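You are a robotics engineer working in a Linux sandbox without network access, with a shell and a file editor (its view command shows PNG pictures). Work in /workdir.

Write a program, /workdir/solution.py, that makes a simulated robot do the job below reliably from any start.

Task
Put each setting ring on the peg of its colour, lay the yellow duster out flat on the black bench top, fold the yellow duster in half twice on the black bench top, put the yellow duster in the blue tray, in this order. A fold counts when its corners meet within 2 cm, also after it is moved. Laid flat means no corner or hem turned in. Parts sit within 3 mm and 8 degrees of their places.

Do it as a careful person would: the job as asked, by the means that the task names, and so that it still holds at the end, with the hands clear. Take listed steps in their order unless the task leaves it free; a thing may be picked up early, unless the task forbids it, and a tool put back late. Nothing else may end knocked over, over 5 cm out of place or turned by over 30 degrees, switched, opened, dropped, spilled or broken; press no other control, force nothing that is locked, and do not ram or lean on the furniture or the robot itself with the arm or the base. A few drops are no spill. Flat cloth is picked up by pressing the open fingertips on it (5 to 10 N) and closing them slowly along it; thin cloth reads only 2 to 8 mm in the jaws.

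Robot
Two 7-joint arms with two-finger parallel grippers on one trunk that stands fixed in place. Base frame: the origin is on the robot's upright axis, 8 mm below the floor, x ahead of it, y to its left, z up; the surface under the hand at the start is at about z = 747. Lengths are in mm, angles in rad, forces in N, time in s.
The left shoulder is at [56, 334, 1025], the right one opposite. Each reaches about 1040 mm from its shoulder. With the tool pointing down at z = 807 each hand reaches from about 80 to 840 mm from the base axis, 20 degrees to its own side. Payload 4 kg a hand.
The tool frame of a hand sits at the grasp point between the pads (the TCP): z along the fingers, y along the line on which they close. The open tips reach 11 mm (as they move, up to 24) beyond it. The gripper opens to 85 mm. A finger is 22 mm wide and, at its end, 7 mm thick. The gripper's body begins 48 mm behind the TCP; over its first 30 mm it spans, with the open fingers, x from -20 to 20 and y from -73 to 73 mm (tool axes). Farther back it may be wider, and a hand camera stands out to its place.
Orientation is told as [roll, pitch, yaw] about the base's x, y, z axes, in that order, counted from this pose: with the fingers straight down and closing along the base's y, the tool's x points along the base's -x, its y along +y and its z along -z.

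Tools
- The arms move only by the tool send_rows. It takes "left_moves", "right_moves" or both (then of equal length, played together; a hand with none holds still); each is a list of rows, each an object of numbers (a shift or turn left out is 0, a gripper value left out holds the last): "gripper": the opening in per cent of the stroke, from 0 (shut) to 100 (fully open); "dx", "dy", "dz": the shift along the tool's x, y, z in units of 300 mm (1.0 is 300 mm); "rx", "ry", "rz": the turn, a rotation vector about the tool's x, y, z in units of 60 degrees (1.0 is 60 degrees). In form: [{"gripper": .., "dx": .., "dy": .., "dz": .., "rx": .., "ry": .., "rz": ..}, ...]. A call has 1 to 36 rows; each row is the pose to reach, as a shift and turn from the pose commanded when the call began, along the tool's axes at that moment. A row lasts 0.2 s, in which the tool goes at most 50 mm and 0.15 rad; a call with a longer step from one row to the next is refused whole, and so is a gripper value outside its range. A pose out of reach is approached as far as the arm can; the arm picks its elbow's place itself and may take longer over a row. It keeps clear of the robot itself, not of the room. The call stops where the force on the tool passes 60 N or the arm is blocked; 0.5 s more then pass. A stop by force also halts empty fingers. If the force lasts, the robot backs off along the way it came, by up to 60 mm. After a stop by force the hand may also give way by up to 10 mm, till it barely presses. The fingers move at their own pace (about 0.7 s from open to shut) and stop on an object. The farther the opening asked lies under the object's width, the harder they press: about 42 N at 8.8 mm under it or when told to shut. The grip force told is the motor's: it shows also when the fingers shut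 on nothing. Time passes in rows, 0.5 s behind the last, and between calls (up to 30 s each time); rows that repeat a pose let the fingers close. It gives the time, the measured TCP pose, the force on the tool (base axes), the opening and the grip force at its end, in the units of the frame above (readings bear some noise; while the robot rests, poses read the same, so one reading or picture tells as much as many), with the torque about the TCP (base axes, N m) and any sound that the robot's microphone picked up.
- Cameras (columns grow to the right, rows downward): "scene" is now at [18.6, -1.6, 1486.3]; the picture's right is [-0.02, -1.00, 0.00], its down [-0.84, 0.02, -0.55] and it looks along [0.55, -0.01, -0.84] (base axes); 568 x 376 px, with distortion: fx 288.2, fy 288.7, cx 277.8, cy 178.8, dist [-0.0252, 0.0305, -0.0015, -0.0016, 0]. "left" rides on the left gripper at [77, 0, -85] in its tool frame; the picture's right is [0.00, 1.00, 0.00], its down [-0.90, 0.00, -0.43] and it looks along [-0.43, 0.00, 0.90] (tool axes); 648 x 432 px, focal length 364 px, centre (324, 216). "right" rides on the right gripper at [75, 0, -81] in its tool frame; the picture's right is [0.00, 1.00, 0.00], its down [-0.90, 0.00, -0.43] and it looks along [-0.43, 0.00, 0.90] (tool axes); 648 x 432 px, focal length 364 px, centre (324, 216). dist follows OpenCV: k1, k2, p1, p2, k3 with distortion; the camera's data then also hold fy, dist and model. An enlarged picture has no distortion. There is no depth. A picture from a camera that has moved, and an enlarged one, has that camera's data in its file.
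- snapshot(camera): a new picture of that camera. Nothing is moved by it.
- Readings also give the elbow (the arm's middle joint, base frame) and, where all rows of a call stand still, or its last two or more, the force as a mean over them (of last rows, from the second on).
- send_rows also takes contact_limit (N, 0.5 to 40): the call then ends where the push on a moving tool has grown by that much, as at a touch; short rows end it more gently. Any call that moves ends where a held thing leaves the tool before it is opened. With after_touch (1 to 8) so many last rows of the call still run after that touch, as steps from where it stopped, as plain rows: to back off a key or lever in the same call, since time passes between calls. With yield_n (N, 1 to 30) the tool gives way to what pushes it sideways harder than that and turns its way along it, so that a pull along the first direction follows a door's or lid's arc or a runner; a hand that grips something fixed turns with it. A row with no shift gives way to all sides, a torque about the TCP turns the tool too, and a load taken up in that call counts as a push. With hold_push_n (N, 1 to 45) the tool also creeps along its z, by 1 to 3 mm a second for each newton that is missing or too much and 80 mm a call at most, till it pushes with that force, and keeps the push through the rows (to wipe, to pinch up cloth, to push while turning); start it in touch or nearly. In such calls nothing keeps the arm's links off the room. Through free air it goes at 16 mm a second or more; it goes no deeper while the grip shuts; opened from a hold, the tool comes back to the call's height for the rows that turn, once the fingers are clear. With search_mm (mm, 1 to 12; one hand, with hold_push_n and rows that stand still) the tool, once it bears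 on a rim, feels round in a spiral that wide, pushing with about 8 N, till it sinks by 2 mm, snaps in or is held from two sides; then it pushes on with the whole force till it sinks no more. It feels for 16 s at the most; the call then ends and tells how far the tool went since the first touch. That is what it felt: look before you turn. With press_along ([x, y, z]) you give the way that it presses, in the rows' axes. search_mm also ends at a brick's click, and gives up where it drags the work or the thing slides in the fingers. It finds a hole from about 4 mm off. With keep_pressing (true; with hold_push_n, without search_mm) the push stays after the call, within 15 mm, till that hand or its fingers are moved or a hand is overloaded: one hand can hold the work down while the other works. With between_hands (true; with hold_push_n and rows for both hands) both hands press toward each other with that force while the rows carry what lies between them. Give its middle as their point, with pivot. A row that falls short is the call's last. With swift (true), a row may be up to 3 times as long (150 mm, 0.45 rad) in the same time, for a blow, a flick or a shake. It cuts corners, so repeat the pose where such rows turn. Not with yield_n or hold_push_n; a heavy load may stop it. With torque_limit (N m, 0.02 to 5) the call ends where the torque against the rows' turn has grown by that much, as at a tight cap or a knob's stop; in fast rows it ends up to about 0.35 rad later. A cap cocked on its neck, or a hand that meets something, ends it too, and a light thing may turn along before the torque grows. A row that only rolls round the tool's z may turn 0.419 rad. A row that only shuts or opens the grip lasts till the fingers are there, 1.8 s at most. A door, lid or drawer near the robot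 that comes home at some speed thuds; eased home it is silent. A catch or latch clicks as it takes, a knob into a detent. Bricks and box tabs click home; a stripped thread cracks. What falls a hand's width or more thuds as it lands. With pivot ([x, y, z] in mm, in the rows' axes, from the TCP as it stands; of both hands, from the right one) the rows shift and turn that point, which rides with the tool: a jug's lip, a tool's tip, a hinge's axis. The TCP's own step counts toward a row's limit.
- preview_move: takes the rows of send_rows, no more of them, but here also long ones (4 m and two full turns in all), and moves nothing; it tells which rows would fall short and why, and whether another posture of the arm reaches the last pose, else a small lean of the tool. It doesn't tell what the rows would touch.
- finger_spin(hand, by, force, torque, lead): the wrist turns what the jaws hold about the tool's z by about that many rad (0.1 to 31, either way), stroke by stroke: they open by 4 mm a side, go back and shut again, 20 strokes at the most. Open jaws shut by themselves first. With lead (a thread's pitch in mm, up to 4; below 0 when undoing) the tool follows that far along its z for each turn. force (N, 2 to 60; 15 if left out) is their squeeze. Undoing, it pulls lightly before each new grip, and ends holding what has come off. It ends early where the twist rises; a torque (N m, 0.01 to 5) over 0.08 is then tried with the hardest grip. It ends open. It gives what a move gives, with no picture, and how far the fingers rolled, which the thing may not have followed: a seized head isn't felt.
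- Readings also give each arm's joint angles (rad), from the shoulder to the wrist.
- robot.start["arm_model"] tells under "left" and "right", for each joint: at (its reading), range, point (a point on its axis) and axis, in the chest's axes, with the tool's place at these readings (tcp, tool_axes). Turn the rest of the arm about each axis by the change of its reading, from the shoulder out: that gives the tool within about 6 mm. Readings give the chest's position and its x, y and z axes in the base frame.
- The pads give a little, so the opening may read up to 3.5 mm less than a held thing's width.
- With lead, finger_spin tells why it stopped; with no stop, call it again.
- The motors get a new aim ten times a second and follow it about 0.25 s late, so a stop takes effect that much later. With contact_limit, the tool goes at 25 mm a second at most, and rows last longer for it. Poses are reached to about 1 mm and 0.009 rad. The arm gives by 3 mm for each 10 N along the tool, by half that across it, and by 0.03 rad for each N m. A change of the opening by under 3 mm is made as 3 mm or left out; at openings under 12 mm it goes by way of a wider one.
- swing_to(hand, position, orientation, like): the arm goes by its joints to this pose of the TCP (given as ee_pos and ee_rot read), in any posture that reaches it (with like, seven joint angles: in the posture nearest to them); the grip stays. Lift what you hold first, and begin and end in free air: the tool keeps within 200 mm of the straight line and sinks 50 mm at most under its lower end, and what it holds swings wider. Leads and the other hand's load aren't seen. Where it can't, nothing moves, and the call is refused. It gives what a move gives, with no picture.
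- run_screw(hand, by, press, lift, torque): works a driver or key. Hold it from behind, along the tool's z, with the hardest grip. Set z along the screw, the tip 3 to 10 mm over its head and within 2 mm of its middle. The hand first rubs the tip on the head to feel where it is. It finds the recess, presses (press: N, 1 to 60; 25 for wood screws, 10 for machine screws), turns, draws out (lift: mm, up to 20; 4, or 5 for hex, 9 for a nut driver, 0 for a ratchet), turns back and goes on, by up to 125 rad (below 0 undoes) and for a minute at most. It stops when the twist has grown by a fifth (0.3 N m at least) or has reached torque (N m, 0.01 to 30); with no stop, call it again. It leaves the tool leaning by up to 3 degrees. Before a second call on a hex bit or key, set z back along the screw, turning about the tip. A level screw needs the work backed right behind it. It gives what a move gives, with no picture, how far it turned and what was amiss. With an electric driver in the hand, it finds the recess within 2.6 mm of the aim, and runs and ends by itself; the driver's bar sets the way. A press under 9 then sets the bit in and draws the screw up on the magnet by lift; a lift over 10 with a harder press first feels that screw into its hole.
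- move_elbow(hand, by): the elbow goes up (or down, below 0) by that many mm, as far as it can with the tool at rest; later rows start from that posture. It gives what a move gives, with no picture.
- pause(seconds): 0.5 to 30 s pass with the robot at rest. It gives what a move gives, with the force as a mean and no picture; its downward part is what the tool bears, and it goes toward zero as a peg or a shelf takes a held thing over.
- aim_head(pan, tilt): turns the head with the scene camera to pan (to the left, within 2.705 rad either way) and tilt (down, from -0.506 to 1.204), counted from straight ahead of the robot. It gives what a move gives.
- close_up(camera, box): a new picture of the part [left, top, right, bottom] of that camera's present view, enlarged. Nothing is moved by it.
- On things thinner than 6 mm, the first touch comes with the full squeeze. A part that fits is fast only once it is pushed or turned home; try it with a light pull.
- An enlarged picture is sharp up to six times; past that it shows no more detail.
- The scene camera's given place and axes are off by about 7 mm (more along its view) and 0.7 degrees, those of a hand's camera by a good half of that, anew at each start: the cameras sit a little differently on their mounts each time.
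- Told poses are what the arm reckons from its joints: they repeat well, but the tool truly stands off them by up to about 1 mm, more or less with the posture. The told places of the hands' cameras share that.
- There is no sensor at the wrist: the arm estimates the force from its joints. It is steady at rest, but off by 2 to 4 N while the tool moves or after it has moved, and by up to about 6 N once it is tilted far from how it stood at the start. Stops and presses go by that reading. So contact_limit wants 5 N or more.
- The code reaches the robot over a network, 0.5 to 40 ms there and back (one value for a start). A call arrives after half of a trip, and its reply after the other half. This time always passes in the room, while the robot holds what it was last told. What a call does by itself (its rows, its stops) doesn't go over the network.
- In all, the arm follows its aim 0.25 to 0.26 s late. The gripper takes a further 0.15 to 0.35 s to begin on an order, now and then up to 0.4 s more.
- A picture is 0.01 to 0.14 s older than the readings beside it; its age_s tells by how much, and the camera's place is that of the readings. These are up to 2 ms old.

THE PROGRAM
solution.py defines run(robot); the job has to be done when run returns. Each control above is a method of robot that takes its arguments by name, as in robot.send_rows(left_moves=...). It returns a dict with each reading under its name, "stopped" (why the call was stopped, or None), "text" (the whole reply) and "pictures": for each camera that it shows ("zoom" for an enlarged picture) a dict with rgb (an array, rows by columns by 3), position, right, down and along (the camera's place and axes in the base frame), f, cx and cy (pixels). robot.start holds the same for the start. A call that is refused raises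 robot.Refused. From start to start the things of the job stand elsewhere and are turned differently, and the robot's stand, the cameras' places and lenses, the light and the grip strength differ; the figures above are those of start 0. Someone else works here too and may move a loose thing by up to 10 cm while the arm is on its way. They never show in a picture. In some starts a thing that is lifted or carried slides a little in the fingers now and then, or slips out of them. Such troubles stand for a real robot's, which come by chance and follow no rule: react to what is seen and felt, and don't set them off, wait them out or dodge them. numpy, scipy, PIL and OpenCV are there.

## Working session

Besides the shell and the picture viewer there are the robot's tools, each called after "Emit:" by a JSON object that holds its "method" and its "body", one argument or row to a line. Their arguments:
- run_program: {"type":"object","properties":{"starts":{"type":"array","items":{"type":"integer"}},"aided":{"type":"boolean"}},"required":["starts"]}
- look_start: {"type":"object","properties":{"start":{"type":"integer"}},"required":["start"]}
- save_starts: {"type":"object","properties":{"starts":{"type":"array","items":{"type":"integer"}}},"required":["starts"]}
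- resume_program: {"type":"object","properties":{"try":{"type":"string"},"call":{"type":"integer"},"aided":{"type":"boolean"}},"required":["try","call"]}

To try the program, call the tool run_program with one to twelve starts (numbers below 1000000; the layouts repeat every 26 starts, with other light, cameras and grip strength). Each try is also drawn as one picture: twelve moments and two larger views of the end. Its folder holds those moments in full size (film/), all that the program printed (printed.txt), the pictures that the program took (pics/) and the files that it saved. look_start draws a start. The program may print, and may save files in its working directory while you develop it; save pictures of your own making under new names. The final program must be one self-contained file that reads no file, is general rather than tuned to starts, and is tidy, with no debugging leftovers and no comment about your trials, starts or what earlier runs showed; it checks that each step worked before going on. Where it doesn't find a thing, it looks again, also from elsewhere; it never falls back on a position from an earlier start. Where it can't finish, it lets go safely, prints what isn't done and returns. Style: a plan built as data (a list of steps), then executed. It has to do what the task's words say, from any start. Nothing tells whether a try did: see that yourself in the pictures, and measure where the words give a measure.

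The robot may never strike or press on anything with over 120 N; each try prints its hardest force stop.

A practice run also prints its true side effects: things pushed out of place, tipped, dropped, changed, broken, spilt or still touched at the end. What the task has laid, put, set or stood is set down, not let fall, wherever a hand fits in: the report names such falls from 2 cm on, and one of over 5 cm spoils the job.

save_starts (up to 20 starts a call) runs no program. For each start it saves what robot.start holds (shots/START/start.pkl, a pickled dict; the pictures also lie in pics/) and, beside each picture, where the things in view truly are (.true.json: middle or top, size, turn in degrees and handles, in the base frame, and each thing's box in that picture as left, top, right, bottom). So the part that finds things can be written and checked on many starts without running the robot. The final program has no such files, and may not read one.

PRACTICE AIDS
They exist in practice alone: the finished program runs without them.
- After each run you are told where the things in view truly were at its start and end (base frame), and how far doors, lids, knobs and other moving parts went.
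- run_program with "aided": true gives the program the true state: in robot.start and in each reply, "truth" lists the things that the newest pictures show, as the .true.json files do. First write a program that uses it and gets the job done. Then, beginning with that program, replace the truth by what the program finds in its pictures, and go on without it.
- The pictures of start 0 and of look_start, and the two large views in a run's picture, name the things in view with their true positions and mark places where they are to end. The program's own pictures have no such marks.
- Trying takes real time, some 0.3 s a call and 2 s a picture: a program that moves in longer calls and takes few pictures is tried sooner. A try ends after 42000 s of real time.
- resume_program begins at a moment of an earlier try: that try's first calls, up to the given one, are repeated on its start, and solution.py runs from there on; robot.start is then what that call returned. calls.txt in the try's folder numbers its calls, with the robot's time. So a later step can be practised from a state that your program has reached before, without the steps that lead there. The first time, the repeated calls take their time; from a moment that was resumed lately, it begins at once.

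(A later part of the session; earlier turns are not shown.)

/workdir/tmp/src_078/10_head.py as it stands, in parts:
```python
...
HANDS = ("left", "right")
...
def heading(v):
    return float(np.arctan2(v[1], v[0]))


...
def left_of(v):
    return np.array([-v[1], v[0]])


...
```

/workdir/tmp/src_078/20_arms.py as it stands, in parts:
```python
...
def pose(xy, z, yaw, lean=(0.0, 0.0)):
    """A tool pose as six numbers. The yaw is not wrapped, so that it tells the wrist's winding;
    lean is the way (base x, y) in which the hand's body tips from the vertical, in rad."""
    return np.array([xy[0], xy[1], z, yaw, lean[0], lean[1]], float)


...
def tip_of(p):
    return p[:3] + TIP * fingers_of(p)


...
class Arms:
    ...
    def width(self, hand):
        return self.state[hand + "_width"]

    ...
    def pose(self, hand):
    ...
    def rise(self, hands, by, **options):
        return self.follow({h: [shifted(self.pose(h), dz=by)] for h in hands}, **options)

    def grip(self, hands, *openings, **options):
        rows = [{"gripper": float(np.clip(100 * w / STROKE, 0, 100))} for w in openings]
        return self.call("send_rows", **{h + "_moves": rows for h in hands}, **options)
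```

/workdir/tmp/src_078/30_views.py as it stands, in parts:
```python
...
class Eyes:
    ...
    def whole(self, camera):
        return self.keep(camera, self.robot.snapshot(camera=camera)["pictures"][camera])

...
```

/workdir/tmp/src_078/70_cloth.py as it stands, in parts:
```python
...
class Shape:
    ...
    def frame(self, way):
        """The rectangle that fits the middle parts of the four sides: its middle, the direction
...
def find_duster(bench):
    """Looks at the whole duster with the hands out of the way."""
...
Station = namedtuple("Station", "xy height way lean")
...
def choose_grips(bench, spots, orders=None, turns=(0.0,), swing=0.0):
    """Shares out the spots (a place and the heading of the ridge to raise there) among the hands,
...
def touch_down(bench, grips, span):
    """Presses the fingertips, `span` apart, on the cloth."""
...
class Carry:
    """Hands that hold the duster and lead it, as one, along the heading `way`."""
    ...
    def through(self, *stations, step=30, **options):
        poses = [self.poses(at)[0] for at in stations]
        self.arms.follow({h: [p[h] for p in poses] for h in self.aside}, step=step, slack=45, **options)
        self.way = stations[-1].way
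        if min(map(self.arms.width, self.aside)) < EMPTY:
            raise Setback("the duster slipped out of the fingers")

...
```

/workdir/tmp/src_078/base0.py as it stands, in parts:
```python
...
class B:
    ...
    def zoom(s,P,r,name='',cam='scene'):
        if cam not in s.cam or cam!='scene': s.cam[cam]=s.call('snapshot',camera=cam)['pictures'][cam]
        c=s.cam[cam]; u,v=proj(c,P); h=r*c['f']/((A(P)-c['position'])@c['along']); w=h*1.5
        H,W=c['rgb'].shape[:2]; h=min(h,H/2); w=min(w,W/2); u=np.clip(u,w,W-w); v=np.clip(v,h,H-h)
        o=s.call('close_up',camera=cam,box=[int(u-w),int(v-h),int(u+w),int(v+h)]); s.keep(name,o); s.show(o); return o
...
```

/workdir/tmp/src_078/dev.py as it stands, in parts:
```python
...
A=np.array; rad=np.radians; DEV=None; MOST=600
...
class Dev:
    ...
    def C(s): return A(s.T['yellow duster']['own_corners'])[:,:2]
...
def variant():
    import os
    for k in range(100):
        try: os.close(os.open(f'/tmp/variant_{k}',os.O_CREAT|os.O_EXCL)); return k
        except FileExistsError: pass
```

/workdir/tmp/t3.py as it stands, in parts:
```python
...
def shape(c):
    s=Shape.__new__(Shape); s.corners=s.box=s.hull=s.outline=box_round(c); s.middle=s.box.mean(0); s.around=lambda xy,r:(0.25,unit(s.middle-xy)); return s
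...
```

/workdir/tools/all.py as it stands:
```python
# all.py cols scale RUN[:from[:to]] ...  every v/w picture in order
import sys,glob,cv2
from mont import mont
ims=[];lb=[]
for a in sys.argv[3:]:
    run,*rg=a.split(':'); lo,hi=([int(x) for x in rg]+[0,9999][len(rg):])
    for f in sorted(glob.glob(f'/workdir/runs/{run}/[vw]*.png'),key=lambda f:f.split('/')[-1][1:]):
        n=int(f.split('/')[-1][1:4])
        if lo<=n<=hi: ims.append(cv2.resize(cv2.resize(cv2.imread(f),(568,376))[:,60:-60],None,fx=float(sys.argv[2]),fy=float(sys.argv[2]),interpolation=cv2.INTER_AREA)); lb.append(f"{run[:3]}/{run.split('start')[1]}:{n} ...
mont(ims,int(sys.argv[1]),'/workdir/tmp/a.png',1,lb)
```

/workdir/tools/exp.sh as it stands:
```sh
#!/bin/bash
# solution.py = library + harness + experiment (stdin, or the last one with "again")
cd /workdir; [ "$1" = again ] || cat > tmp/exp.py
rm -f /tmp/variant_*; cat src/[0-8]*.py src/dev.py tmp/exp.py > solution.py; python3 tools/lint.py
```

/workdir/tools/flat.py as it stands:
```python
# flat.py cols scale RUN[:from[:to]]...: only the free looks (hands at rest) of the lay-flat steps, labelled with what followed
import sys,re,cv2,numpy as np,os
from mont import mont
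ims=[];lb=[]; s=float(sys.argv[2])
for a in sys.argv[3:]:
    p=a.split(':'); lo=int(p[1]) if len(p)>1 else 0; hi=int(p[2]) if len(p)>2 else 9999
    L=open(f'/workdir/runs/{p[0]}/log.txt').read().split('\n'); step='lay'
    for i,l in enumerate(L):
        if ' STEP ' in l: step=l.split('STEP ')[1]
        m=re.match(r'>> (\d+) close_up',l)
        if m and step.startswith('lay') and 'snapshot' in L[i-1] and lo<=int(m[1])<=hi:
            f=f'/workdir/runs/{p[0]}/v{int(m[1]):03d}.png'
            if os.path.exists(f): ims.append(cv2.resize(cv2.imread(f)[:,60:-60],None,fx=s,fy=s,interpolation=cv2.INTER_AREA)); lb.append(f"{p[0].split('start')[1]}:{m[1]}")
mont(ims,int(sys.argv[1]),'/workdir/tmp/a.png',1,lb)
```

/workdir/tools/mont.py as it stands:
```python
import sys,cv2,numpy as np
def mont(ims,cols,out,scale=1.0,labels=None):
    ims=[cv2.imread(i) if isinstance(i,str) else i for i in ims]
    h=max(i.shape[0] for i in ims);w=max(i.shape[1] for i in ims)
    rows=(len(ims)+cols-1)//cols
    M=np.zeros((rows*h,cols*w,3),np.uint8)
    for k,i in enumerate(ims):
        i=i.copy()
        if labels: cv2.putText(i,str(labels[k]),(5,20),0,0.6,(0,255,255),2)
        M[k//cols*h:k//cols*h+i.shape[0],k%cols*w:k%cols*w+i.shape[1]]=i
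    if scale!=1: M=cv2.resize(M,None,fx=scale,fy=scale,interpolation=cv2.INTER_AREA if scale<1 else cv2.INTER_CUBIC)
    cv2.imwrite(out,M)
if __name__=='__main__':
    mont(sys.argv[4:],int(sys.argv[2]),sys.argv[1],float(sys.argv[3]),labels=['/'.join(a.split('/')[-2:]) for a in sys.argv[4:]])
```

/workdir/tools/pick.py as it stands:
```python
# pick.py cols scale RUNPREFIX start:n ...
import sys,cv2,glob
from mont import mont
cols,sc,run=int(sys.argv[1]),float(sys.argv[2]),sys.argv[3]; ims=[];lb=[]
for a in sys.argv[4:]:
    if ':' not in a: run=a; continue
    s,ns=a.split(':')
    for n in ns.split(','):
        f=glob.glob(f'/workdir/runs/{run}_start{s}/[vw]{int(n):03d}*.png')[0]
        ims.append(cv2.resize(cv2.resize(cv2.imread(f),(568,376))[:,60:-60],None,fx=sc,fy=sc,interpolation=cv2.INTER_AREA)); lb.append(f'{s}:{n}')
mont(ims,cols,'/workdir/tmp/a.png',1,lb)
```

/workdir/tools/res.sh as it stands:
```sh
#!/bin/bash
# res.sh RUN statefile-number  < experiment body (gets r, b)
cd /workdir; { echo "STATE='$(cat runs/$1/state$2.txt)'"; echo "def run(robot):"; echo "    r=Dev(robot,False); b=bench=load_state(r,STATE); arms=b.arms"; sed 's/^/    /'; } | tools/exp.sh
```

```bash
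cd /workdir && sed -n '/^#175 TRUE/,/^#189 SETBACK/p' runs/078_start79/log.txt | cut -c1-330; grep -n "^>> 18[0-2]" runs/078_start79/log.txt | sed 's/.*| r//' | cut -c1-400; sed -n 178,184p runs/078_start79/calls.txt | cut -c1-250
```

```text
#175 TRUE 0.86 [265, 354, 257, 353, 433, 446] [[232, 460, 740], [212, 195, 739], [566, 184, 740], [585, 441, 741]]
#175   hem 180.0 306.32 22.73 15.96 9.47
#175   hem 180.0 306.32 22.73 15.96 9.47
#175   hem 90.0 353.36 11.94 22.73 5.84
#175   hem -90.0 352.28 15.96 22.16 2.74
#175   grips ('left', [574.1, 412.5], [177.4,  -0. ,   0. ]) ('right', [239.4, 427.6], [311.6,  22.8, -25.7]) 76.88
>> 176 send_ 23 4s t319.9 | l [574.3, 412.6, 813.0] y178 F[-1.9, 0.7, -0.7] w38.5 e336 j0.4 | r [248.8, 418.2, 814.7] y-48 F[0.0, -2.1, 1.3] w37.7 e-2 j1.3
>> 177 send_ 10 2s t322.4 | l [574.2, 411.6, 766.0] y177 F[-0.8, 1.3, 0.3] w38.5 e341 j0.4 | r [248.9, 416.3, 766.9] y-49 F[-1.3, -1.7, 0.7] w37.7 e2 j1.3
>> 178 close_up {'camera': 'scene', 'box': [41, 147, 310, 325]}
#178   strayed 0.0
>> 179 send_ 3 2s t323.6 | l [574.4, 411.7, 763.0] y177 F[-1.78, 1.3, 5.37] w38.9 e341 j0.4 | r [247.0, 420.4, 765.2] y-49 F[-0.73, -1.81, 2.9] w38.1 e5 j1.3
>> 180 send_ 6 33s t331.3 | l [573.8, 412.4, 764.6] y178 F[-3.44, 2.07, 7.73] w2.2 e341 j0.4 | r [248.2, 419.8, 766.7] y-48 F[0.23, -2.31, 7.97] w2.2 e4 j1.3
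#180   pinch [2.2, 2.2]
>> 181 send_ 9 15s t334.6 | l [580.0, 412.4, 797.4] y178 F[-3.9, 2.1, 0.5] w2.2 e448 j-0.1 | r [235.2, 420.4, 789.9] y-47 F[-0.1, -0.5, 0.6] w2.2 e35 j0.9 right hand out of reach, approached as far as the arm can: row 5 (row 5: the arm would meet the other arm; short by 6.0 mm and 0.105 rad)
#181 SETBACK the right hand fell short of its pose
>> 182 send_ 1 3s t335.3 | l [580.4, 412.3, 797.2] y178 F[-2.6, 1.6, 0.7] w2.2 e453 j-0.1 | r [235.4, 419.9, 796.6] y-47 F[0.8, -2.2, -0.1] w2.2 e33 j0.9
>> 183 send_ 1 3s t336.6 | l [580.7, 412.3, 797.3] y178 F[-2.28, 1.58, 0.01] w34.4 e453 j-0.1 | r [234.8, 420.1, 796.2] y-47 F[-0.58, -2.4, 0.76] w34.4 e33 j0.9
>> 184 send_ 23 2s t338.8 | l [581.4, 412.2, 878.2] y178 F[-2.9, 1.5, -1.2] w34.4 e516 j-0.3 | r [234.3, 420.3, 868.8] y-47 F[-0.3, -1.3, 0.0] w34.4 e16 j0.9 right hand out of reach, approached as far as the arm can: row 2 (row 2: the arm would meet the other arm; short by 10.0 mm and 0.0 rad)
#184 STEP lay the duster out flat
>> 185 send_ 22 1s t339.5 | l [581.2, 412.0, 877.7] y178 F[-2.8, 1.5, -1.4] w34.4 e515 j-0.3 | r [234.4, 420.2, 868.3] y-47 F[-0.3, -1.2, 0.0] w34.4 e17 j0.9 right hand out of reach, approached as far as the arm can: row 1 (row 1: the arm would meet the other arm; short by 9.0 mm and 0.0 rad)
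#185 SETBACK the left hand fell short of its pose
>> 186 send_ 22 1s t340.2 | l [581.1, 412.1, 878.6] y178 F[-1.6, 2.4, -1.3] w34.4 e515 j-0.3 | r [234.3, 420.1, 868.0] y-47 F[-0.3, -1.3, 0.0] w34.4 e17 j0.9 right hand out of reach, approached as far as the arm can: row 1 (row 1: the arm would meet the other arm; short by 10.0 mm and 0.0 rad)
#186 STEP lay the duster out flat
>> 187 send_ 22 1s t340.9 | l [581.2, 412.1, 878.6] y178 F[-1.7, 2.5, -1.4] w34.4 e515 j-0.3 | r [234.3, 420.2, 868.1] y-47 F[-0.2, -1.1, -0.1] w34.4 e16 j0.9 right hand out of reach, approached as far as the arm can: row 1 (row 1: the arm would meet the other arm; short by 10.0 mm and 0.0 rad)
#187 SETBACK the left hand fell short of its pose
>> 188 send_ 22 1s t341.6 | l [581.1, 412.1, 878.6] y178 F[-1.8, 2.4, -1.2] w34.4 e515 j-0.3 | r [234.3, 420.2, 868.1] y-47 F[-0.2, -1.2, 0.0] w34.4 e17 j0.9 right hand out of reach, approached as far as the arm can: row 1 (row 1: the arm would meet the other arm; short by 10.0 mm and 0.0 rad)
#188 STEP lay the duster out flat
>> 189 send_ 22 1s t342.4 | l [581.1, 412.1, 878.6] y178 F[-1.7, 2.4, -1.2] w34.4 e515 j-0.3 | r [234.3, 420.2, 868.1] y-47 F[-0.2, -1.3, -0.1] w34.4 e17 j0.9 right hand out of reach, approached as far as the arm can: row 1 (row 1: the arm would meet the other arm; short by 10.0 mm and 0.0 rad)
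#189 SETBACK the left hand fell short of its pose
 [248.2, 419.8, 766.7] y-48 F[0.23, -2.31, 7.97] w2.2 e4 j1.3
 [235.2, 420.4, 789.9] y-47 F[-0.1, -0.5, 0.6] w2.2 e35 j0.9 right hand out of reach, approached as far as the arm can: row 5 (row 5: the arm would meet the other arm; short by 6.0 mm and 0.105 rad)
 [235.4, 419.9, 796.6] y-47 F[0.8, -2.2, -0.1] w2.2 e33 j0.9
178 322.4 s close_up
179 323.6 s send_rows
180 331.3 s send_rows
181 334.6 s send_rows
182 335.3 s send_rows
183 336.6 s send_rows
184 338.8 s send_rows
```

```bash
cd /workdir && export PYTHONPATH=$PYTHONPATH:tools && python3 tools/flat.py 6 0.5 078_start79:100:180 078_start65:130:346
```

```text
(no output)
```

View /workdir/tmp/a.png

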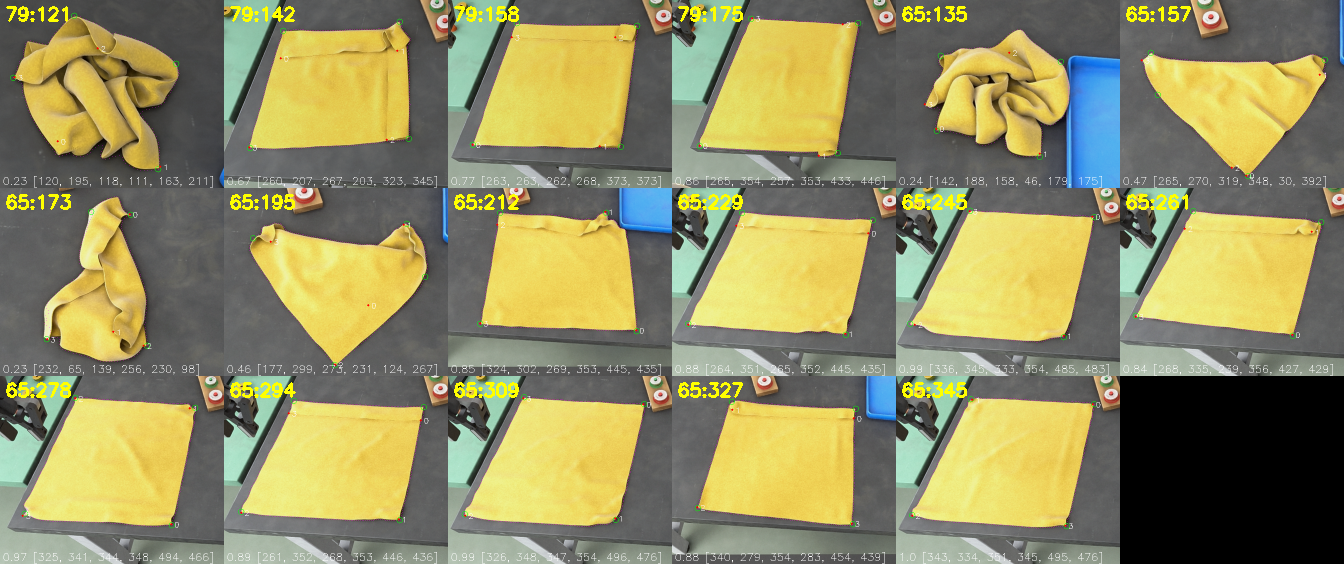

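```bash
cd /workdir && python3 - <<'X'
import re,glob
for run in sorted(glob.glob('/workdir/runs/078_*')):
    step=''
    for l in open(run+'/log.txt'):
        if ' STEP ' in l: step=l.split('STEP ')[1][:4]
        if ' TRUE ' in l: t=re.findall(r'TRUE \S+ (\[.*?\])',l)[0]
        if ' rect ' in l and step in('lay ','pat '): print(run[23:],step,l.split()[0],t.replace(', ',',')[:16],re.sub(r'\s+',' ',l.split('rect')[1].split('area')[0]))
X
```

```text
55 lay  #137 [353,347,346,345  [348.3 355.4 349.2 352.4] misfit 4.12 blunt 11.81 wavy 8.79 
55 pat  #158 [352,354,350,349  [353.1 355.2 351.2 356.3] misfit 2.77 blunt 8.6 wavy 6.05 
59 lay  #155 [347,347,354,349  [352.5 357.1 353.1 348.1] misfit 4.58 blunt 16.6 wavy 12.0 
59 lay  #185 [356,347,342,345  [346.1 359.3 356. 348. ] misfit 7.04 blunt 14.68 wavy 5.58 
59 pat  #205 [355,353,345,351  [356.1 357.2 359. 349.1] misfit 6.18 blunt 10.59 wavy 4.85 
59 lay  #261 [354,338,351,338  [342.2 358.1 351.1 356. ] misfit 9.59 blunt 16.11 wavy 10.26 
59 pat  #282 [354,355,351,346  [359.2 356.1 356.2 357.2] misfit 2.0 blunt 5.96 wavy 4.63 
59 lay  #405 [344,343,349,353  [346.6 355.2 352.2 348. ] misfit 4.73 blunt 15.96 wavy 7.89 
59 pat  #425 [352,347,353,351  [357.5 354.1 355.3 350.2] misfit 4.04 blunt 10.6 wavy 6.63 
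61 lay  #203 [354,346,354,346  [356.2 350.5 357.2 349.5] misfit 3.93 blunt 10.45 wavy 7.53 
61 pat  #224 [353,353,354,352  [356.3 356.6 356.3 356.6] misfit 0.17 blunt 8.1 wavy 4.89 
62 lay  #169 [353,349,351,348  [352.3 352. 352.3 352. ] misfit 0.13 blunt 9.63 wavy 5.84 
62 pat  #189 [354,355,349,354  [358.1 349.9 358.3 351.9] misfit 4.61 blunt 8.44 wavy 6.26 
64 lay  #135 [352,344,352,344  [356.4 345.5 356.1 352.5] misfit 7.07 blunt 10.4 wavy 7.84 
64 pat  #155 [352,350,351,349  [356.4 352.6 355.2 355.5] misfit 2.33 blunt 7.74 wavy 5.0 
65 lay  #245 [336,345,333,354  [340.6 357.9 333.6 358.4] misfit 13.8 blunt 19.97 wavy 18.21 
65 lay  #278 [325,341,344,348  [337.4 360.2 349.1 348.1] misfit 11.95 blunt 21.76 wavy 11.58 
65 lay  #309 [326,348,347,354  [337.5 357. 349.2 353.3] misfit 11.59 blunt 24.88 wavy 17.16 
65 lay  #345 [343,334,351,345  [346.1 357.6 340.1 357.9] misfit 10.23 blunt 14.63 wavy 8.53 
65 pat  #365 [341,342,354,353  [355. 354.7 348.1 357.2] misfit 5.59 blunt 12.48 wavy 7.79 
66 lay  #143 [350,350,346,344  [346.5 351.9 351.8 346.3] misfit 2.81 blunt 12.85 wavy 6.47 
66 pat  #164 [349,352,347,351  [348.8 353.3 350.9 352.5] misfit 2.5 blunt 11.23 wavy 6.84 
66 lay  #343 [348,348,345,333  [349.5 353.2 355.6 338.4] misfit 10.61 blunt 15.05 wavy 8.21 
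66 pat  #364 [348,354,345,340  [350.4 359.2 352.5 343.3] misfit 8.0 blunt 14.49 wavy 8.26 
66 lay  #464 [348,352,329,342  [353.5 329.7 354.8 347.9] misfit 16.56 blunt 28.0 wavy 19.09 
66 lay  #518 [346,352,349,352  [348. 352.1 350. 353.2] misfit 2.77 blunt 10.82 wavy 7.58 
66 pat  #538 [350,355,347,355  [351. 358.2 347.1 355.1] misfit 5.75 blunt 12.7 wavy 8.95 
67 lay  #149 [351,347,346,336  [348.8 357.1 335. 361.4] misfit 15.37 blunt 23.22 wavy 15.15 
67 lay  #179 [353,349,353,342  [359.8 361.7 357.5 355.9] misfit 3.03 blunt 9.76 wavy 6.63 
67 pat  #199 [353,353,352,349  [362.7 359. 362.5 355. ] misfit 4.75 blunt 11.02 wavy 6.42 
67 lay  #398 [348,354,332,344  [337.4 359.1 350.5 345.3] misfit 11.13 blunt 19.89 wavy 14.62 
67 lay  #428 [344,342,335,344  [343.1 354. 346.6 346.7] misfit 6.58 blunt 18.87 wavy 13.0 
67 pat  #449 [352,348,338,342  [347.6 355.4 357.6 354.4] misfit 5.94 blunt 17.37 wavy 12.68 
67 lay  #451 [352,348,338,342  [347.6 355.4 357.6 354.4] misfit 5.94 blunt 17.38 wavy 12.68 
67 lay  #498 [340,337,349,351  [360.6 352. 340.6 354.1] misfit 10.97 blunt 24.47 wavy 13.58 
67 lay  #529 [334,354,332,346  [335.3 352.7 335.4 353.7] misfit 9.58 blunt 22.08 wavy 18.63 
67 lay  #560 [343,342,332,350  [348.7 360.6 347.6 359.7] misfit 6.78 blunt 21.03 wavy 14.25 
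67 pat  #580 [350,341,343,351  [357.9 360.1 349.8 358.1] misfit 6.47 blunt 18.63 wavy 12.94 
67 lay  #582 [350,341,343,351  [357.9 359.1 351.8 357.8] misfit 4.66 blunt 17.6 wavy 11.62 
84 lay  #155 [345,345,353,349  [339.7 354.5 353.5 350. ] misfit 9.59 blunt 19.28 wavy 13.84 
84 lay  #173 [296,354,334,348  [333.5 360.6 326.3 357.1] misfit 17.72 blunt 14.67 wavy 9.17 
84 lay  #203 [346,355,345,353  [345.5 356.3 346.3 353.3] misfit 6.0 blunt 11.12 wavy 8.89 
84 pat  #224 [353,353,352,354  [352.5 352.4 356.5 353.2] misfit 2.86 blunt 7.94 wavy 5.94 
```

```bash
cd /workdir && export PYTHONPATH=$PYTHONPATH:tools && sed -n '/^#229 TRUE/,/^#245 TRUE/p' runs/078_start65/log.txt | cut -c1-220; python3 tools/pick.py 3 1.1 078 65:245,278,365 67:428,449,580
```

```text
#229 TRUE 0.88 [264, 351, 265, 352, 445, 435] [[533, 168, 743], [270, 191, 741], [291, 542, 741], [556, 520, 747]]
#229   hem 180.0 353.88 12.56 8.91 4.89
#229   grips ('left', [306.4, 531.6], [265.9,  -0. ,  -0. ]) ('right', [282.8, 197.5], [265.9,  -0. ,  -0. ]) 114.55
>> 230 send_ 18 3s t444.2 | l [305.8, 531.1, 814.7] y-94 F[-0.6, 0.3, -0.5] w37.7 e362 j-0.1 | r [285.0, 196.6, 813.5] y-94 F[0.5, 0.7, 0.8] w37.7 e-64 j0.1
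>> 231 move_ 0 1s t445.6 | l [305.9, 531.2, 815.2] y-94 F[0.4, -0.3, -2.4] w37.7 e401 j-0.4 left hand out of reach, approached as far as the arm can: row 1
>> 232 send_ 11 3s t448.3 | l [306.6, 530.8, 765.8] y-94 F[0.2, 0.4, 1.3] w37.7 e441 j-0.3 | r [283.0, 198.0, 765.8] y-94 F[0.6, 0.3, 1.3] w37.7 e-46 j0.1
>> 233 close_up {'camera': 'scene', 'box': [57, 147, 287, 299]}
#233   strayed 6.12
>> 234 send_ 3 3s t449.5 | l [306.8, 531.3, 764.4] y-94 F[0.21, -1.06, 4.94] w37.9 e444 j-0.3 | r [282.7, 198.5, 764.7] y-94 F[0.48, -0.41, 4.4] w37.9 e-46 j0.1
>> 235 send_ 6 19s t456.6 | l [306.9, 531.5, 765.9] y-94 F[0.15, -0.61, 7.65] w3.2 e443 j-0.3 | r [283.7, 199.5, 766.0] y-94 F[1.85, 0.71, 7.46] w2.8 e-46 j0.1
#235   pinch [3.2, 2.8]
>> 236 send_ 4 7s t458.7 | l [306.6, 531.1, 830.5] y-94 F[-0.3, -0.4, -0.2] w2.8 e389 j-0.4 | r [283.1, 198.3, 828.8] y-94 F[0.5, 0.4, -0.7] w2.8 e-68 j0.1
>> 237 send_ 19 15s t463.0 | l [519.3, 166.8, 1145.2] y-90 F[-0.6, -0.6, -0.4] w2.8 e244 j-1.8 | r [520.3, -166.5, 1144.5] y-90 F[0.4, 1.1, -0.3] w2.8 e-310 j1.1
>> 238 close_up {'camera': 'scene', 'box': [176, 81, 376, 213]}
#238   runway [294.3 369.3] 176.34 -63.63
>> 239 send_ 36 28s t471.1 | l [307.6, 534.8, 770.8] y-90 F[0.4, 1.1, 1.0] w2.8 e438 j-0.7 | r [285.4, 203.1, 770.7] y-90 F[-0.2, 1.0, -0.2] w2.8 e-45 j0.3
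>> 240 send_ 1 3s t471.8 | l [304.4, 535.3, 768.3] y-90 F[1.5, 0.2, 0.2] w2.8 e461 j-0.6 | r [285.3, 203.0, 768.3] y-91 F[0.5, 1.3, -0.1] w2.8 e-38 j0.2
>> 241 send_ 1 5s t473.6 | l [304.3, 535.3, 768.3] y-90 F[1.95, 0.5, 0.03] w44.4 e461 j-0.6 | r [284.0, 202.9, 768.3] y-90 F[0.55, 1.59, 0.42] w44.4 e-38 j0.2
>> 242 send_ 4 2s t474.9 | l [305.0, 535.0, 879.4] y-90 F[-0.1, 1.0, 1.0] w44.4 e387 j-0.7 | r [283.0, 203.4, 879.5] y-90 F[0.8, 0.7, -0.6] w44.0 e-75 j0.3
>> 243 send_ 17 2s t478.8 | l [330.8, 400.1, 1030.2] y180 F[0.0, -0.2, -1.4] w44.4 e332 j0.3 | r [330.9, -400.1, 1030.8] y180 F[0.7, 2.0, 0.0] w44.4 e-339 j0.2
>> 244 snapshot {'camera': 'scene'}
>> 245 close_up {'camera': 'scene', 'box': [72, 148, 274, 282]}
#245 TRUE 0.99 [336, 345, 333, 354, 485, 483] [[609, 170, 744], [274, 200, 741], [300, 545, 741], [633, 524, 741]]
```

View /workdir/tmp/a.png

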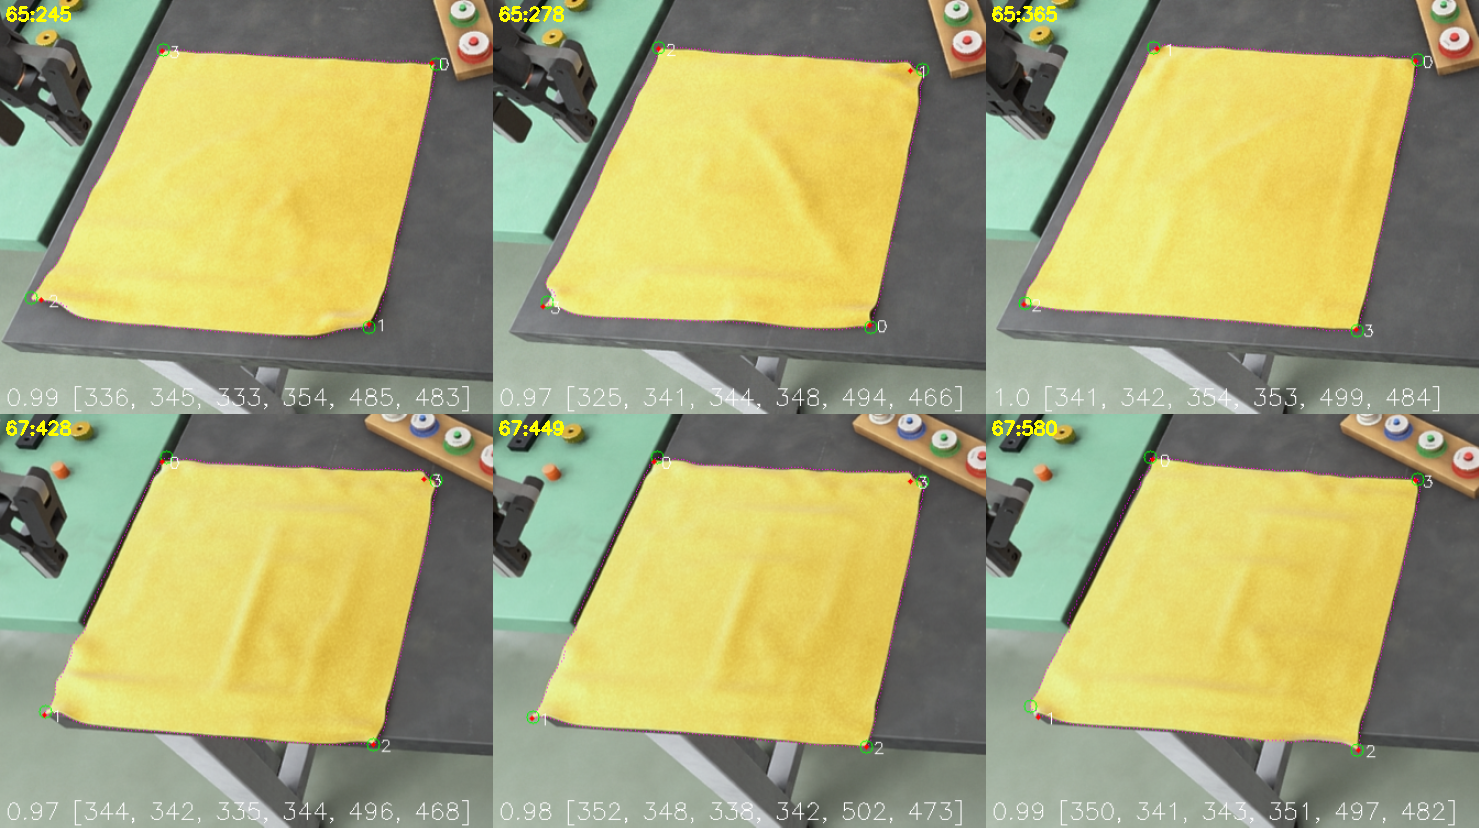

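```bash
cd /workdir && export PYTHONPATH=$PYTHONPATH:tools && ls runs/078_start66/state*; tools/res.sh 078_start66 187 <<'X'
k=variant(); span,step,press=[(63,9,7.5),(63,4,7.5),(63,9,12),(46,9,7.5),(63,9,5),(46,4,12)][k]
sh=find_duster(b); middle,ahead,L,W=sh.frame(b.crease+np.pi/2); aside=(W/2-31)*left_of(ahead)
print(span,step,press)
for at in (-2,75,-80):
    grips=choose_grips(b,[(middle+at*ahead+s*aside,heading(aside)) for s in (1,-1)])
    touch_down(b,grips,span); arms.grip(grips,span,span,hold_push_n=press); C=r.C.copy()
    arms.grip(grips,*np.arange(span,12,-step),0,0,0,hold_push_n=press)
    zoom(b,'left',middle+at*ahead+aside,60,5); b.eyes.whole('scene'); print(at,[arms.width(h) for h in HANDS],((r.C-C)@ahead).round())
    arms.rise(HANDS,5); arms.grip(HANDS,20); arms.rise(HANDS,50)
X
```

```text
runs/078_start66/state109.txt
runs/078_start66/state143.txt
runs/078_start66/state164.txt
runs/078_start66/state187.txt
runs/078_start66/state200.txt
runs/078_start66/state238.txt
runs/078_start66/state343.txt
runs/078_start66/state364.txt
runs/078_start66/state378.txt
runs/078_start66/state391.txt
runs/078_start66/state518.txt
runs/078_start66/state538.txt
runs/078_start66/state560.txt
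```

Emit:
{"method": "resume_program", "body": {
  "try": "078_start66",
  "call": 187,
  "aided": true
}}

```text
start 66: the program ran to its end; ended at 379 s after 38 calls; force stops 0; side effects: none; picture: runs/079_start66/film.png
truly, at the start (base frame, mm): wooden peg stand middle [782.0, 269.0, 768.0], turned -66.0 degrees; white-banded setting ring middle [505.0, 34.0, 756.0], turned -17.0 degrees; blue-banded setting ring middle [599.0, 357.0, 756.0], turned 52.0 degrees; green-banded setting ring middle [665.0, 415.0, 756.0], turned 0.0 degrees; red-banded setting ring middle [473.0, 92.0, 756.0], turned -71.0 degrees; yellow duster middle [704.0, -37.0, 766.0], its own corners [[630.0, -11.0, 750.0], [610.0, -136.0, 750.0], [755.0, -22.0, 750.0], [707.0, 117.0, 754.0]], 27% lying open; black bench top top [645.0, -54.0, 749.0], turned -86.0 degrees; tray top [741.0, -383.0, 753.0], turned -81.0 degrees; blue tray middle [741.0, -383.0, 761.0], turned -81.0 degrees
truly, at the end (base frame, mm): wooden peg stand middle [781.0, 269.0, 768.0], turned -66.0 degrees; red-banded setting ring middle [813.0, 196.0, 774.0], turned -62.0 degrees; yellow duster middle [438.0, 59.0, 755.0], its own corners [[571.0, 148.0, 753.0], [572.0, 144.0, 751.0], [296.0, 132.0, 754.0], [318.0, 150.0, 756.0]], 39% lying open
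63 9 7.5
-2 [3.5, 6.6] [-28. -27.  21.  27.]
75 [3.8, 3.8] [-26. -22.   0.   0.]
-80 [5.2, 4.9] [ 0.  0. 40. 35.]
```

```bash
cd /workdir && export PYTHONPATH=$PYTHONPATH:tools && sed -n '/^#187 STEP/,/^#200 SETBACK/p' runs/078_start66/log.txt | cut -c1-200; tools/res.sh 078_start66 187 <<'X'
def tell(n): b.eyes.whole('scene'); print(n,(A(r.T['yellow duster']['own_corners'])-[0,0,b.z]).round().astype(int).tolist())
tell('pinched'); carry=Carry(b,HANDS,-0.01); L=tip_of(arms.pose('left'))[:2]
zoom(b,'left',L,70,5); zoom(b,'scene',carry.start,220,0)
for h in (30,60,120,190):
    carry.through(Station(carry.start,h,carry.way,0)); tell(h); zoom(b,'scene',carry.start,170,h/2)
zoom(b,'left',L,70,180)
X
```

```text
#187 STEP fold the duster in half again
>> 188 snapshot {'camera': 'scene'}
>> 189 close_up {'camera': 'scene', 'box': [184, 154, 345, 260]}
#189 TRUE 0.51 [6, 353, 19, 346, 358, 341] [[621, 142, 753], [616, 139, 751], [263, 132, 754], [275, 147, 755]]
#189   rect [179.  347.  181.1 355. ] misfit 11.24 blunt 13.96 wavy 13.05 area 1.03
#189   frame [445.6  57.3] [1000.    -4.1] 362.98 181.47 358.27
#189   grips ('left', [443.9, 117. ], [269.8,  -0. ,  -0. ]) ('right', [443.4,  -2.5], [89.8,  0. ,  0. ]) 11.47
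>> 190 send_ 15 3s t328.1 | l [445.1, 116.4, 823.1] y-90 F[0.5, 0.3, 0.8] w63.3 e196 j-1.9 | r [443.1, -2.8, 822.4] y90 F[-0.2, 0.6, 0.4] w63.3 e-124 j-2.1
>> 191 send_ 11 3s t330.9 | l [444.6, 117.5, 774.9] y-90 F[0.9, 0.2, 0.9] w63.3 e183 j-1.9 | r [443.1, -2.4, 774.7] y90 F[-0.9, 0.7, 0.7] w63.3 e-108 j-2.1
>> 192 close_up {'camera': 'scene', 'box': [155, 142, 369, 284]}
#192   strayed 0.0
>> 193 send_ 3 3s t332.0 | l [445.0, 116.7, 769.6] y-90 F[0.33, -0.09, 1.79] w63.3 e182 j-1.9 | r [444.0, -1.9, 769.0] y90 F[-0.88, -0.22, 2.78] w63.7 e-106 j-2.1
>> 194 send_ 9 53s t340.4 | l [445.5, 116.1, 775.3] y-90 F[-0.73, 0.74, 8.07] w4.5 e182 j-1.9 | r [445.1, -1.2, 775.3] y90 F[-0.71, -0.46, 7.92] w3.1 e-110 j-2.1
#194   pinch [4.5, 3.1]
#194   runway [507.4  54.3] 3.66 -13.13
>> 195 send_ 33 47s t348.2 | l [514.8, 114.5, 779.8] y-86 F[-0.5, -1.2, 2.4] w4.5 e186 j-1.8 | r [520.8, -4.4, 778.0] y94 F[-3.2, 1.3, 5.1] w3.1 e-122 j-1.9
>> 196 send_ 1 7s t349.5 | l [514.0, 114.7, 780.1] y-86 F[-0.94, -0.61, 2.55] w33.9 e186 j-1.8 | r [520.9, -4.2, 778.3] y94 F[-2.28, 0.78, 4.65] w34.3 e-122 j-1.9
>> 197 send_ 4 3s t350.9 | l [541.3, 114.7, 884.3] y-86 F[-0.6, -0.1, 1.8] w34.3 e198 j-1.9 | r [544.9, -3.4, 886.1] y93 F[-0.8, 0.3, 1.6] w34.3 e-145 j-1.9
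>> 198 send_ 15 2s t354.5 | l [329.1, 401.1, 1028.8] y180 F[1.3, -0.9, -0.6] w34.3 e333 j0.3 | r [330.6, -401.5, 1029.1] y180 F[-0.6, 0.9, -0.1] w34.3 e-335 j0.2
>> 199 snapshot {'camera': 'scene'}
>> 200 close_up {'camera': 'scene', 'box': [212, 165, 322, 238]}
#200 TRUE 0.28 [6, 45, 41, 10, 51, 4] [[359, 132, 750], [357, 126, 751], [328, 91, 752], [356, 122, 753]]
#200   meet 34.4 18.0
#200   rect [196.7 172.2 174.1 178.7] misfit 17.6 blunt 34.53 wavy 27.31 area 1.14
#200 SETBACK the corners of the second fold do not meet
```

Emit:
{"method": "resume_program", "body": {
  "try": "078_start66",
  "call": 194,
  "aided": true
}}

```text
start 66: the program ran to its end; ended at 345 s after 19 calls; force stops 0; side effects: gc cloth is still touched; picture: runs/080_start66/film.png
truly, at the start (base frame, mm): wooden peg stand middle [782.0, 269.0, 768.0], turned -66.0 degrees; white-banded setting ring middle [505.0, 34.0, 756.0], turned -17.0 degrees; blue-banded setting ring middle [599.0, 357.0, 756.0], turned 52.0 degrees; green-banded setting ring middle [665.0, 415.0, 756.0], turned 0.0 degrees; red-banded setting ring middle [473.0, 92.0, 756.0], turned -71.0 degrees; yellow duster middle [704.0, -37.0, 766.0], its own corners [[630.0, -11.0, 750.0], [610.0, -136.0, 750.0], [755.0, -22.0, 750.0], [707.0, 117.0, 754.0]], 27% lying open; black bench top top [645.0, -54.0, 749.0], turned -86.0 degrees; tray top [741.0, -383.0, 753.0], turned -81.0 degrees; blue tray middle [741.0, -383.0, 761.0], turned -81.0 degrees
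truly, at the end (base frame, mm): wooden peg stand middle [781.0, 269.0, 768.0], turned -66.0 degrees; blue-banded setting ring middle [767.0, 301.0, 774.0], turned 24.0 degrees; green-banded setting ring middle [789.0, 251.0, 774.0], turned -32.0 degrees; yellow duster middle [446.0, 52.0, 874.0], its own corners [[458.0, 136.0, 793.0], [450.0, 131.0, 790.0], [440.0, 104.0, 763.0], [444.0, 130.0, 792.0]], 7% lying open; black bench top top [645.0, -54.0, 749.0], turned -86.0 degrees; tray top [741.0, -383.0, 753.0], turned -81.0 degrees
pinched [[594, 142, 5], [591, 139, 3], [291, 132, 6], [308, 148, 3]]
30 [[587, 141, 5], [584, 138, 3], [290, 132, 6], [307, 148, 3]]
60 [[567, 142, 5], [564, 139, 3], [307, 127, 6], [323, 143, 3]]
120 [[505, 145, 3], [502, 141, 2], [372, 122, 6], [389, 137, 2]]
190 [[455, 137, 45], [447, 131, 42], [437, 104, 15], [442, 130, 44]]
```

```bash
cd /workdir && export PYTHONPATH=$PYTHONPATH:tools && python3 tools/all.py 4 0.7 080_start66
```

```text
(no output)
```

View /workdir/tmp/a.png

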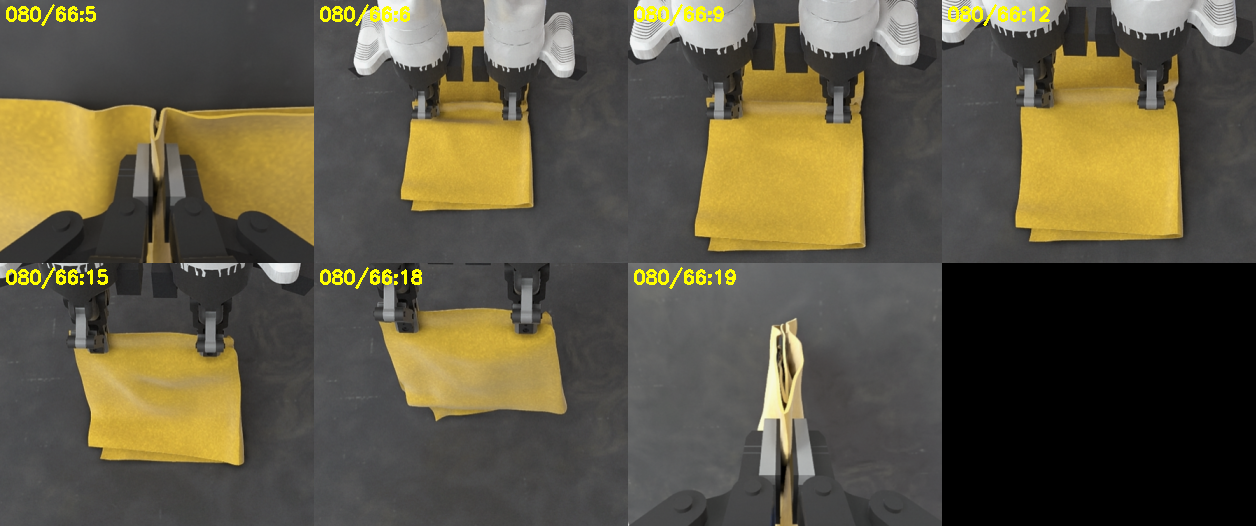

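```bash
cd /workdir && export PYTHONPATH=$PYTHONPATH:tools && tools/res.sh 078_start66 164 <<'X'
k=variant(); span,step,press,wait=[(40,9,7.5,3),(40,3.2,7.5,8),(30,9,7.5,8),(54,9,7.5,8)][k]
sh=find_duster(b); print(span,step,press,wait)
for at,inset in ((-3,50),(80,50),(-85,50)):
    sh=find_duster(b); middle,ahead,L,W=sh.frame(-np.pi/2); aside=(W/2-inset)*left_of(ahead)
    grips=choose_grips(b,[(middle+at*ahead+s*aside,heading(aside)) for s in (1,-1)])
    touch_down(b,grips,span)
    if wait>3: arms.grip(grips,*[span]*(wait-3),hold_push_n=press)
    C=r.C.copy()
    arms.grip(grips,*np.arange(span,12,-step),0,0,0,hold_push_n=press)
    for h in HANDS: zoom(b,h,tip_of(arms.pose(h))[:2],50,8)
    b.eyes.whole('scene'); print(at,[arms.width(h) for h in HANDS],((r.C-C)@ahead).round())
    arms.rise(HANDS,5); arms.grip(HANDS,20); arms.rise(HANDS,50)
X
```

```text
(no output)
```

Emit:
{"method": "resume_program", "body": {
  "try": "078_start66",
  "call": 164,
  "aided": true
}}

```text
start 66: the program ran to its end; ended at 339 s after 47 calls; force stops 0; side effects: none; picture: runs/081_start66/film.png
truly, at the start (base frame, mm): wooden peg stand middle [782.0, 269.0, 768.0], turned -66.0 degrees; white-banded setting ring middle [505.0, 34.0, 756.0], turned -17.0 degrees; blue-banded setting ring middle [599.0, 357.0, 756.0], turned 52.0 degrees; green-banded setting ring middle [665.0, 415.0, 756.0], turned 0.0 degrees; red-banded setting ring middle [473.0, 92.0, 756.0], turned -71.0 degrees; yellow duster middle [704.0, -37.0, 766.0], its own corners [[630.0, -11.0, 750.0], [610.0, -136.0, 750.0], [755.0, -22.0, 750.0], [707.0, 117.0, 754.0]], 27% lying open; black bench top top [645.0, -54.0, 749.0], turned -86.0 degrees; tray top [741.0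, -383.0, 753.0], turned -81.0 degrees; blue tray middle [741.0, -383.0, 761.0], turned -81.0 degrees
truly, at the end (base frame, mm): wooden peg stand middle [781.0, 269.0, 768.0], turned -66.0 degrees; white-banded setting ring middle [747.0, 346.0, 774.0], turned -20.0 degrees; blue-banded setting ring middle [767.0, 301.0, 774.0], turned 24.0 degrees; yellow duster middle [438.0, 71.0, 752.0], its own corners [[601.0, 238.0, 752.0], [621.0, -77.0, 750.0], [272.0, -95.0, 750.0], [255.0, 213.0, 750.0]], 89% lying open
40 9 7.5 3
-3 [2.4, 3.5] [ 16. -19. -16.  13.]
80 [3.1, 3.5] [ -3. -12. -14.   0.]
-85 [2.1, 2.1] [19.  2.  1. 11.]
```

Emit:
{"method": "resume_program", "body": {
  "try": "078_start66",
  "call": 164,
  "aided": true
}}

```text
start 66: the program ran to its end; ended at 353 s after 50 calls; force stops 0; side effects: none; picture: runs/082_start66/film.png
truly, at the start (base frame, mm): wooden peg stand middle [782.0, 269.0, 768.0], turned -66.0 degrees; white-banded setting ring middle [505.0, 34.0, 756.0], turned -17.0 degrees; blue-banded setting ring middle [599.0, 357.0, 756.0], turned 52.0 degrees; green-banded setting ring middle [665.0, 415.0, 756.0], turned 0.0 degrees; red-banded setting ring middle [473.0, 92.0, 756.0], turned -71.0 degrees; yellow duster middle [704.0, -37.0, 766.0], its own corners [[630.0, -11.0, 750.0], [610.0, -136.0, 750.0], [755.0, -22.0, 750.0], [707.0, 117.0, 754.0]], 27% lying open; black bench top top [645.0, -54.0, 749.0], turned -86.0 degrees; tray top [741.0, -383.0, 753.0], turned -81.0 degrees; blue tray middle [741.0, -383.0, 761.0], turned -81.0 degrees
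truly, at the end (base frame, mm): wooden peg stand middle [781.0, 269.0, 768.0], turned -66.0 degrees; white-banded setting ring middle [747.0, 346.0, 774.0], turned -20.0 degrees; blue-banded setting ring middle [767.0, 301.0, 774.0], turned 24.0 degrees; yellow duster middle [437.0, 72.0, 752.0], its own corners [[599.0, 240.0, 752.0], [621.0, -74.0, 750.0], [273.0, -100.0, 750.0], [254.0, 212.0, 750.0]], 89% lying open
40 3.2 7.5 8
-3 [5.2, 2.1] [ 15. -19. -17.  15.]
80 [2.1, 6.6] [ -3. -13. -16.   0.]
-85 [5.2, 4.5] [18.  0.  0. 11.]
```

Emit:
{"method": "resume_program", "body": {
  "try": "078_start66",
  "call": 164,
  "aided": true
}}

```text
start 66: the program ran to its end; ended at 343 s after 50 calls; force stops 0; side effects: none; picture: runs/083_start66/film.png
truly, at the start (base frame, mm): wooden peg stand middle [782.0, 269.0, 768.0], turned -66.0 degrees; white-banded setting ring middle [505.0, 34.0, 756.0], turned -17.0 degrees; blue-banded setting ring middle [599.0, 357.0, 756.0], turned 52.0 degrees; green-banded setting ring middle [665.0, 415.0, 756.0], turned 0.0 degrees; red-banded setting ring middle [473.0, 92.0, 756.0], turned -71.0 degrees; yellow duster middle [704.0, -37.0, 766.0], its own corners [[630.0, -11.0, 750.0], [610.0, -136.0, 750.0], [755.0, -22.0, 750.0], [707.0, 117.0, 754.0]], 27% lying open; black bench top top [645.0, -54.0, 749.0], turned -86.0 degrees; tray top [741.0, -383.0, 753.0], turned -81.0 degrees; blue tray middle [741.0, -383.0, 761.0], turned -81.0 degrees
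truly, at the end (base frame, mm): wooden peg stand middle [781.0, 269.0, 768.0], turned -66.0 degrees; white-banded setting ring middle [747.0, 346.0, 774.0], turned -20.0 degrees; blue-banded setting ring middle [767.0, 301.0, 774.0], turned 24.0 degrees; yellow duster middle [439.0, 74.0, 751.0], its own corners [[604.0, 241.0, 753.0], [621.0, -78.0, 750.0], [271.0, -96.0, 750.0], [258.0, 224.0, 750.0]], 90% lying open
30 9 7.5 8
-3 [2.4, 2.4] [ 11. -14. -18.  13.]
80 [2.4, 2.4] [ -3. -13. -15.   0.]
-85 [3.5, 2.1] [16.  2.  0. 20.]
```

Emit:
{"method": "resume_program", "body": {
  "try": "078_start66",
  "call": 164,
  "aided": true
}}

```text
start 66: the program ran to its end; ended at 350 s after 50 calls; force stops 0; side effects: none; picture: runs/084_start66/film.png
truly, at the start (base frame, mm): wooden peg stand middle [782.0, 269.0, 768.0], turned -66.0 degrees; white-banded setting ring middle [505.0, 34.0, 756.0], turned -17.0 degrees; blue-banded setting ring middle [599.0, 357.0, 756.0], turned 52.0 degrees; green-banded setting ring middle [665.0, 415.0, 756.0], turned 0.0 degrees; red-banded setting ring middle [473.0, 92.0, 756.0], turned -71.0 degrees; yellow duster middle [704.0, -37.0, 766.0], its own corners [[630.0, -11.0, 750.0], [610.0, -136.0, 750.0], [755.0, -22.0, 750.0], [707.0, 117.0, 754.0]], 27% lying open; black bench top top [645.0, -54.0, 749.0], turned -86.0 degrees; tray top [741.0, -383.0, 753.0], turned -81.0 degrees; blue tray middle [741.0, -383.0, 761.0], turned -81.0 degrees
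truly, at the end (base frame, mm): wooden peg stand middle [781.0, 269.0, 768.0], turned -66.0 degrees; white-banded setting ring middle [747.0, 346.0, 774.0], turned -20.0 degrees; blue-banded setting ring middle [767.0, 301.0, 774.0], turned 24.0 degrees; yellow duster middle [435.0, 76.0, 753.0], its own corners [[600.0, 225.0, 751.0], [619.0, -51.0, 750.0], [273.0, -85.0, 750.0], [253.0, 218.0, 750.0]], 81% lying open
54 9 7.5 8
-3 [2.4, 2.8] [ 24. -46. -22.  25.]
80 [2.4, 2.8] [  1. -22. -28.  -2.]
-85 [2.4, 10.8] [34.  2.  0. 18.]
```

```bash
cd /workdir && export PYTHONPATH=$PYTHONPATH:tools && python3 - <<'X'
import glob,cv2
from mont import mont
ims=[];lb=[]
for r in ('081','082','083','084'):
    for f in sorted(glob.glob(f'/workdir/runs/{r}_start66/w*.png')):
        im=cv2.imread(f); h,w=im.shape[:2]; ims.append(cv2.resize(im[:,w//2-h//2:w//2+h//2],(230,230),interpolation=cv2.INTER_AREA)); lb.append(r)
mont(ims,6,'/workdir/tmp/a.png',1,lb)
X
```

```text
(no output)
```

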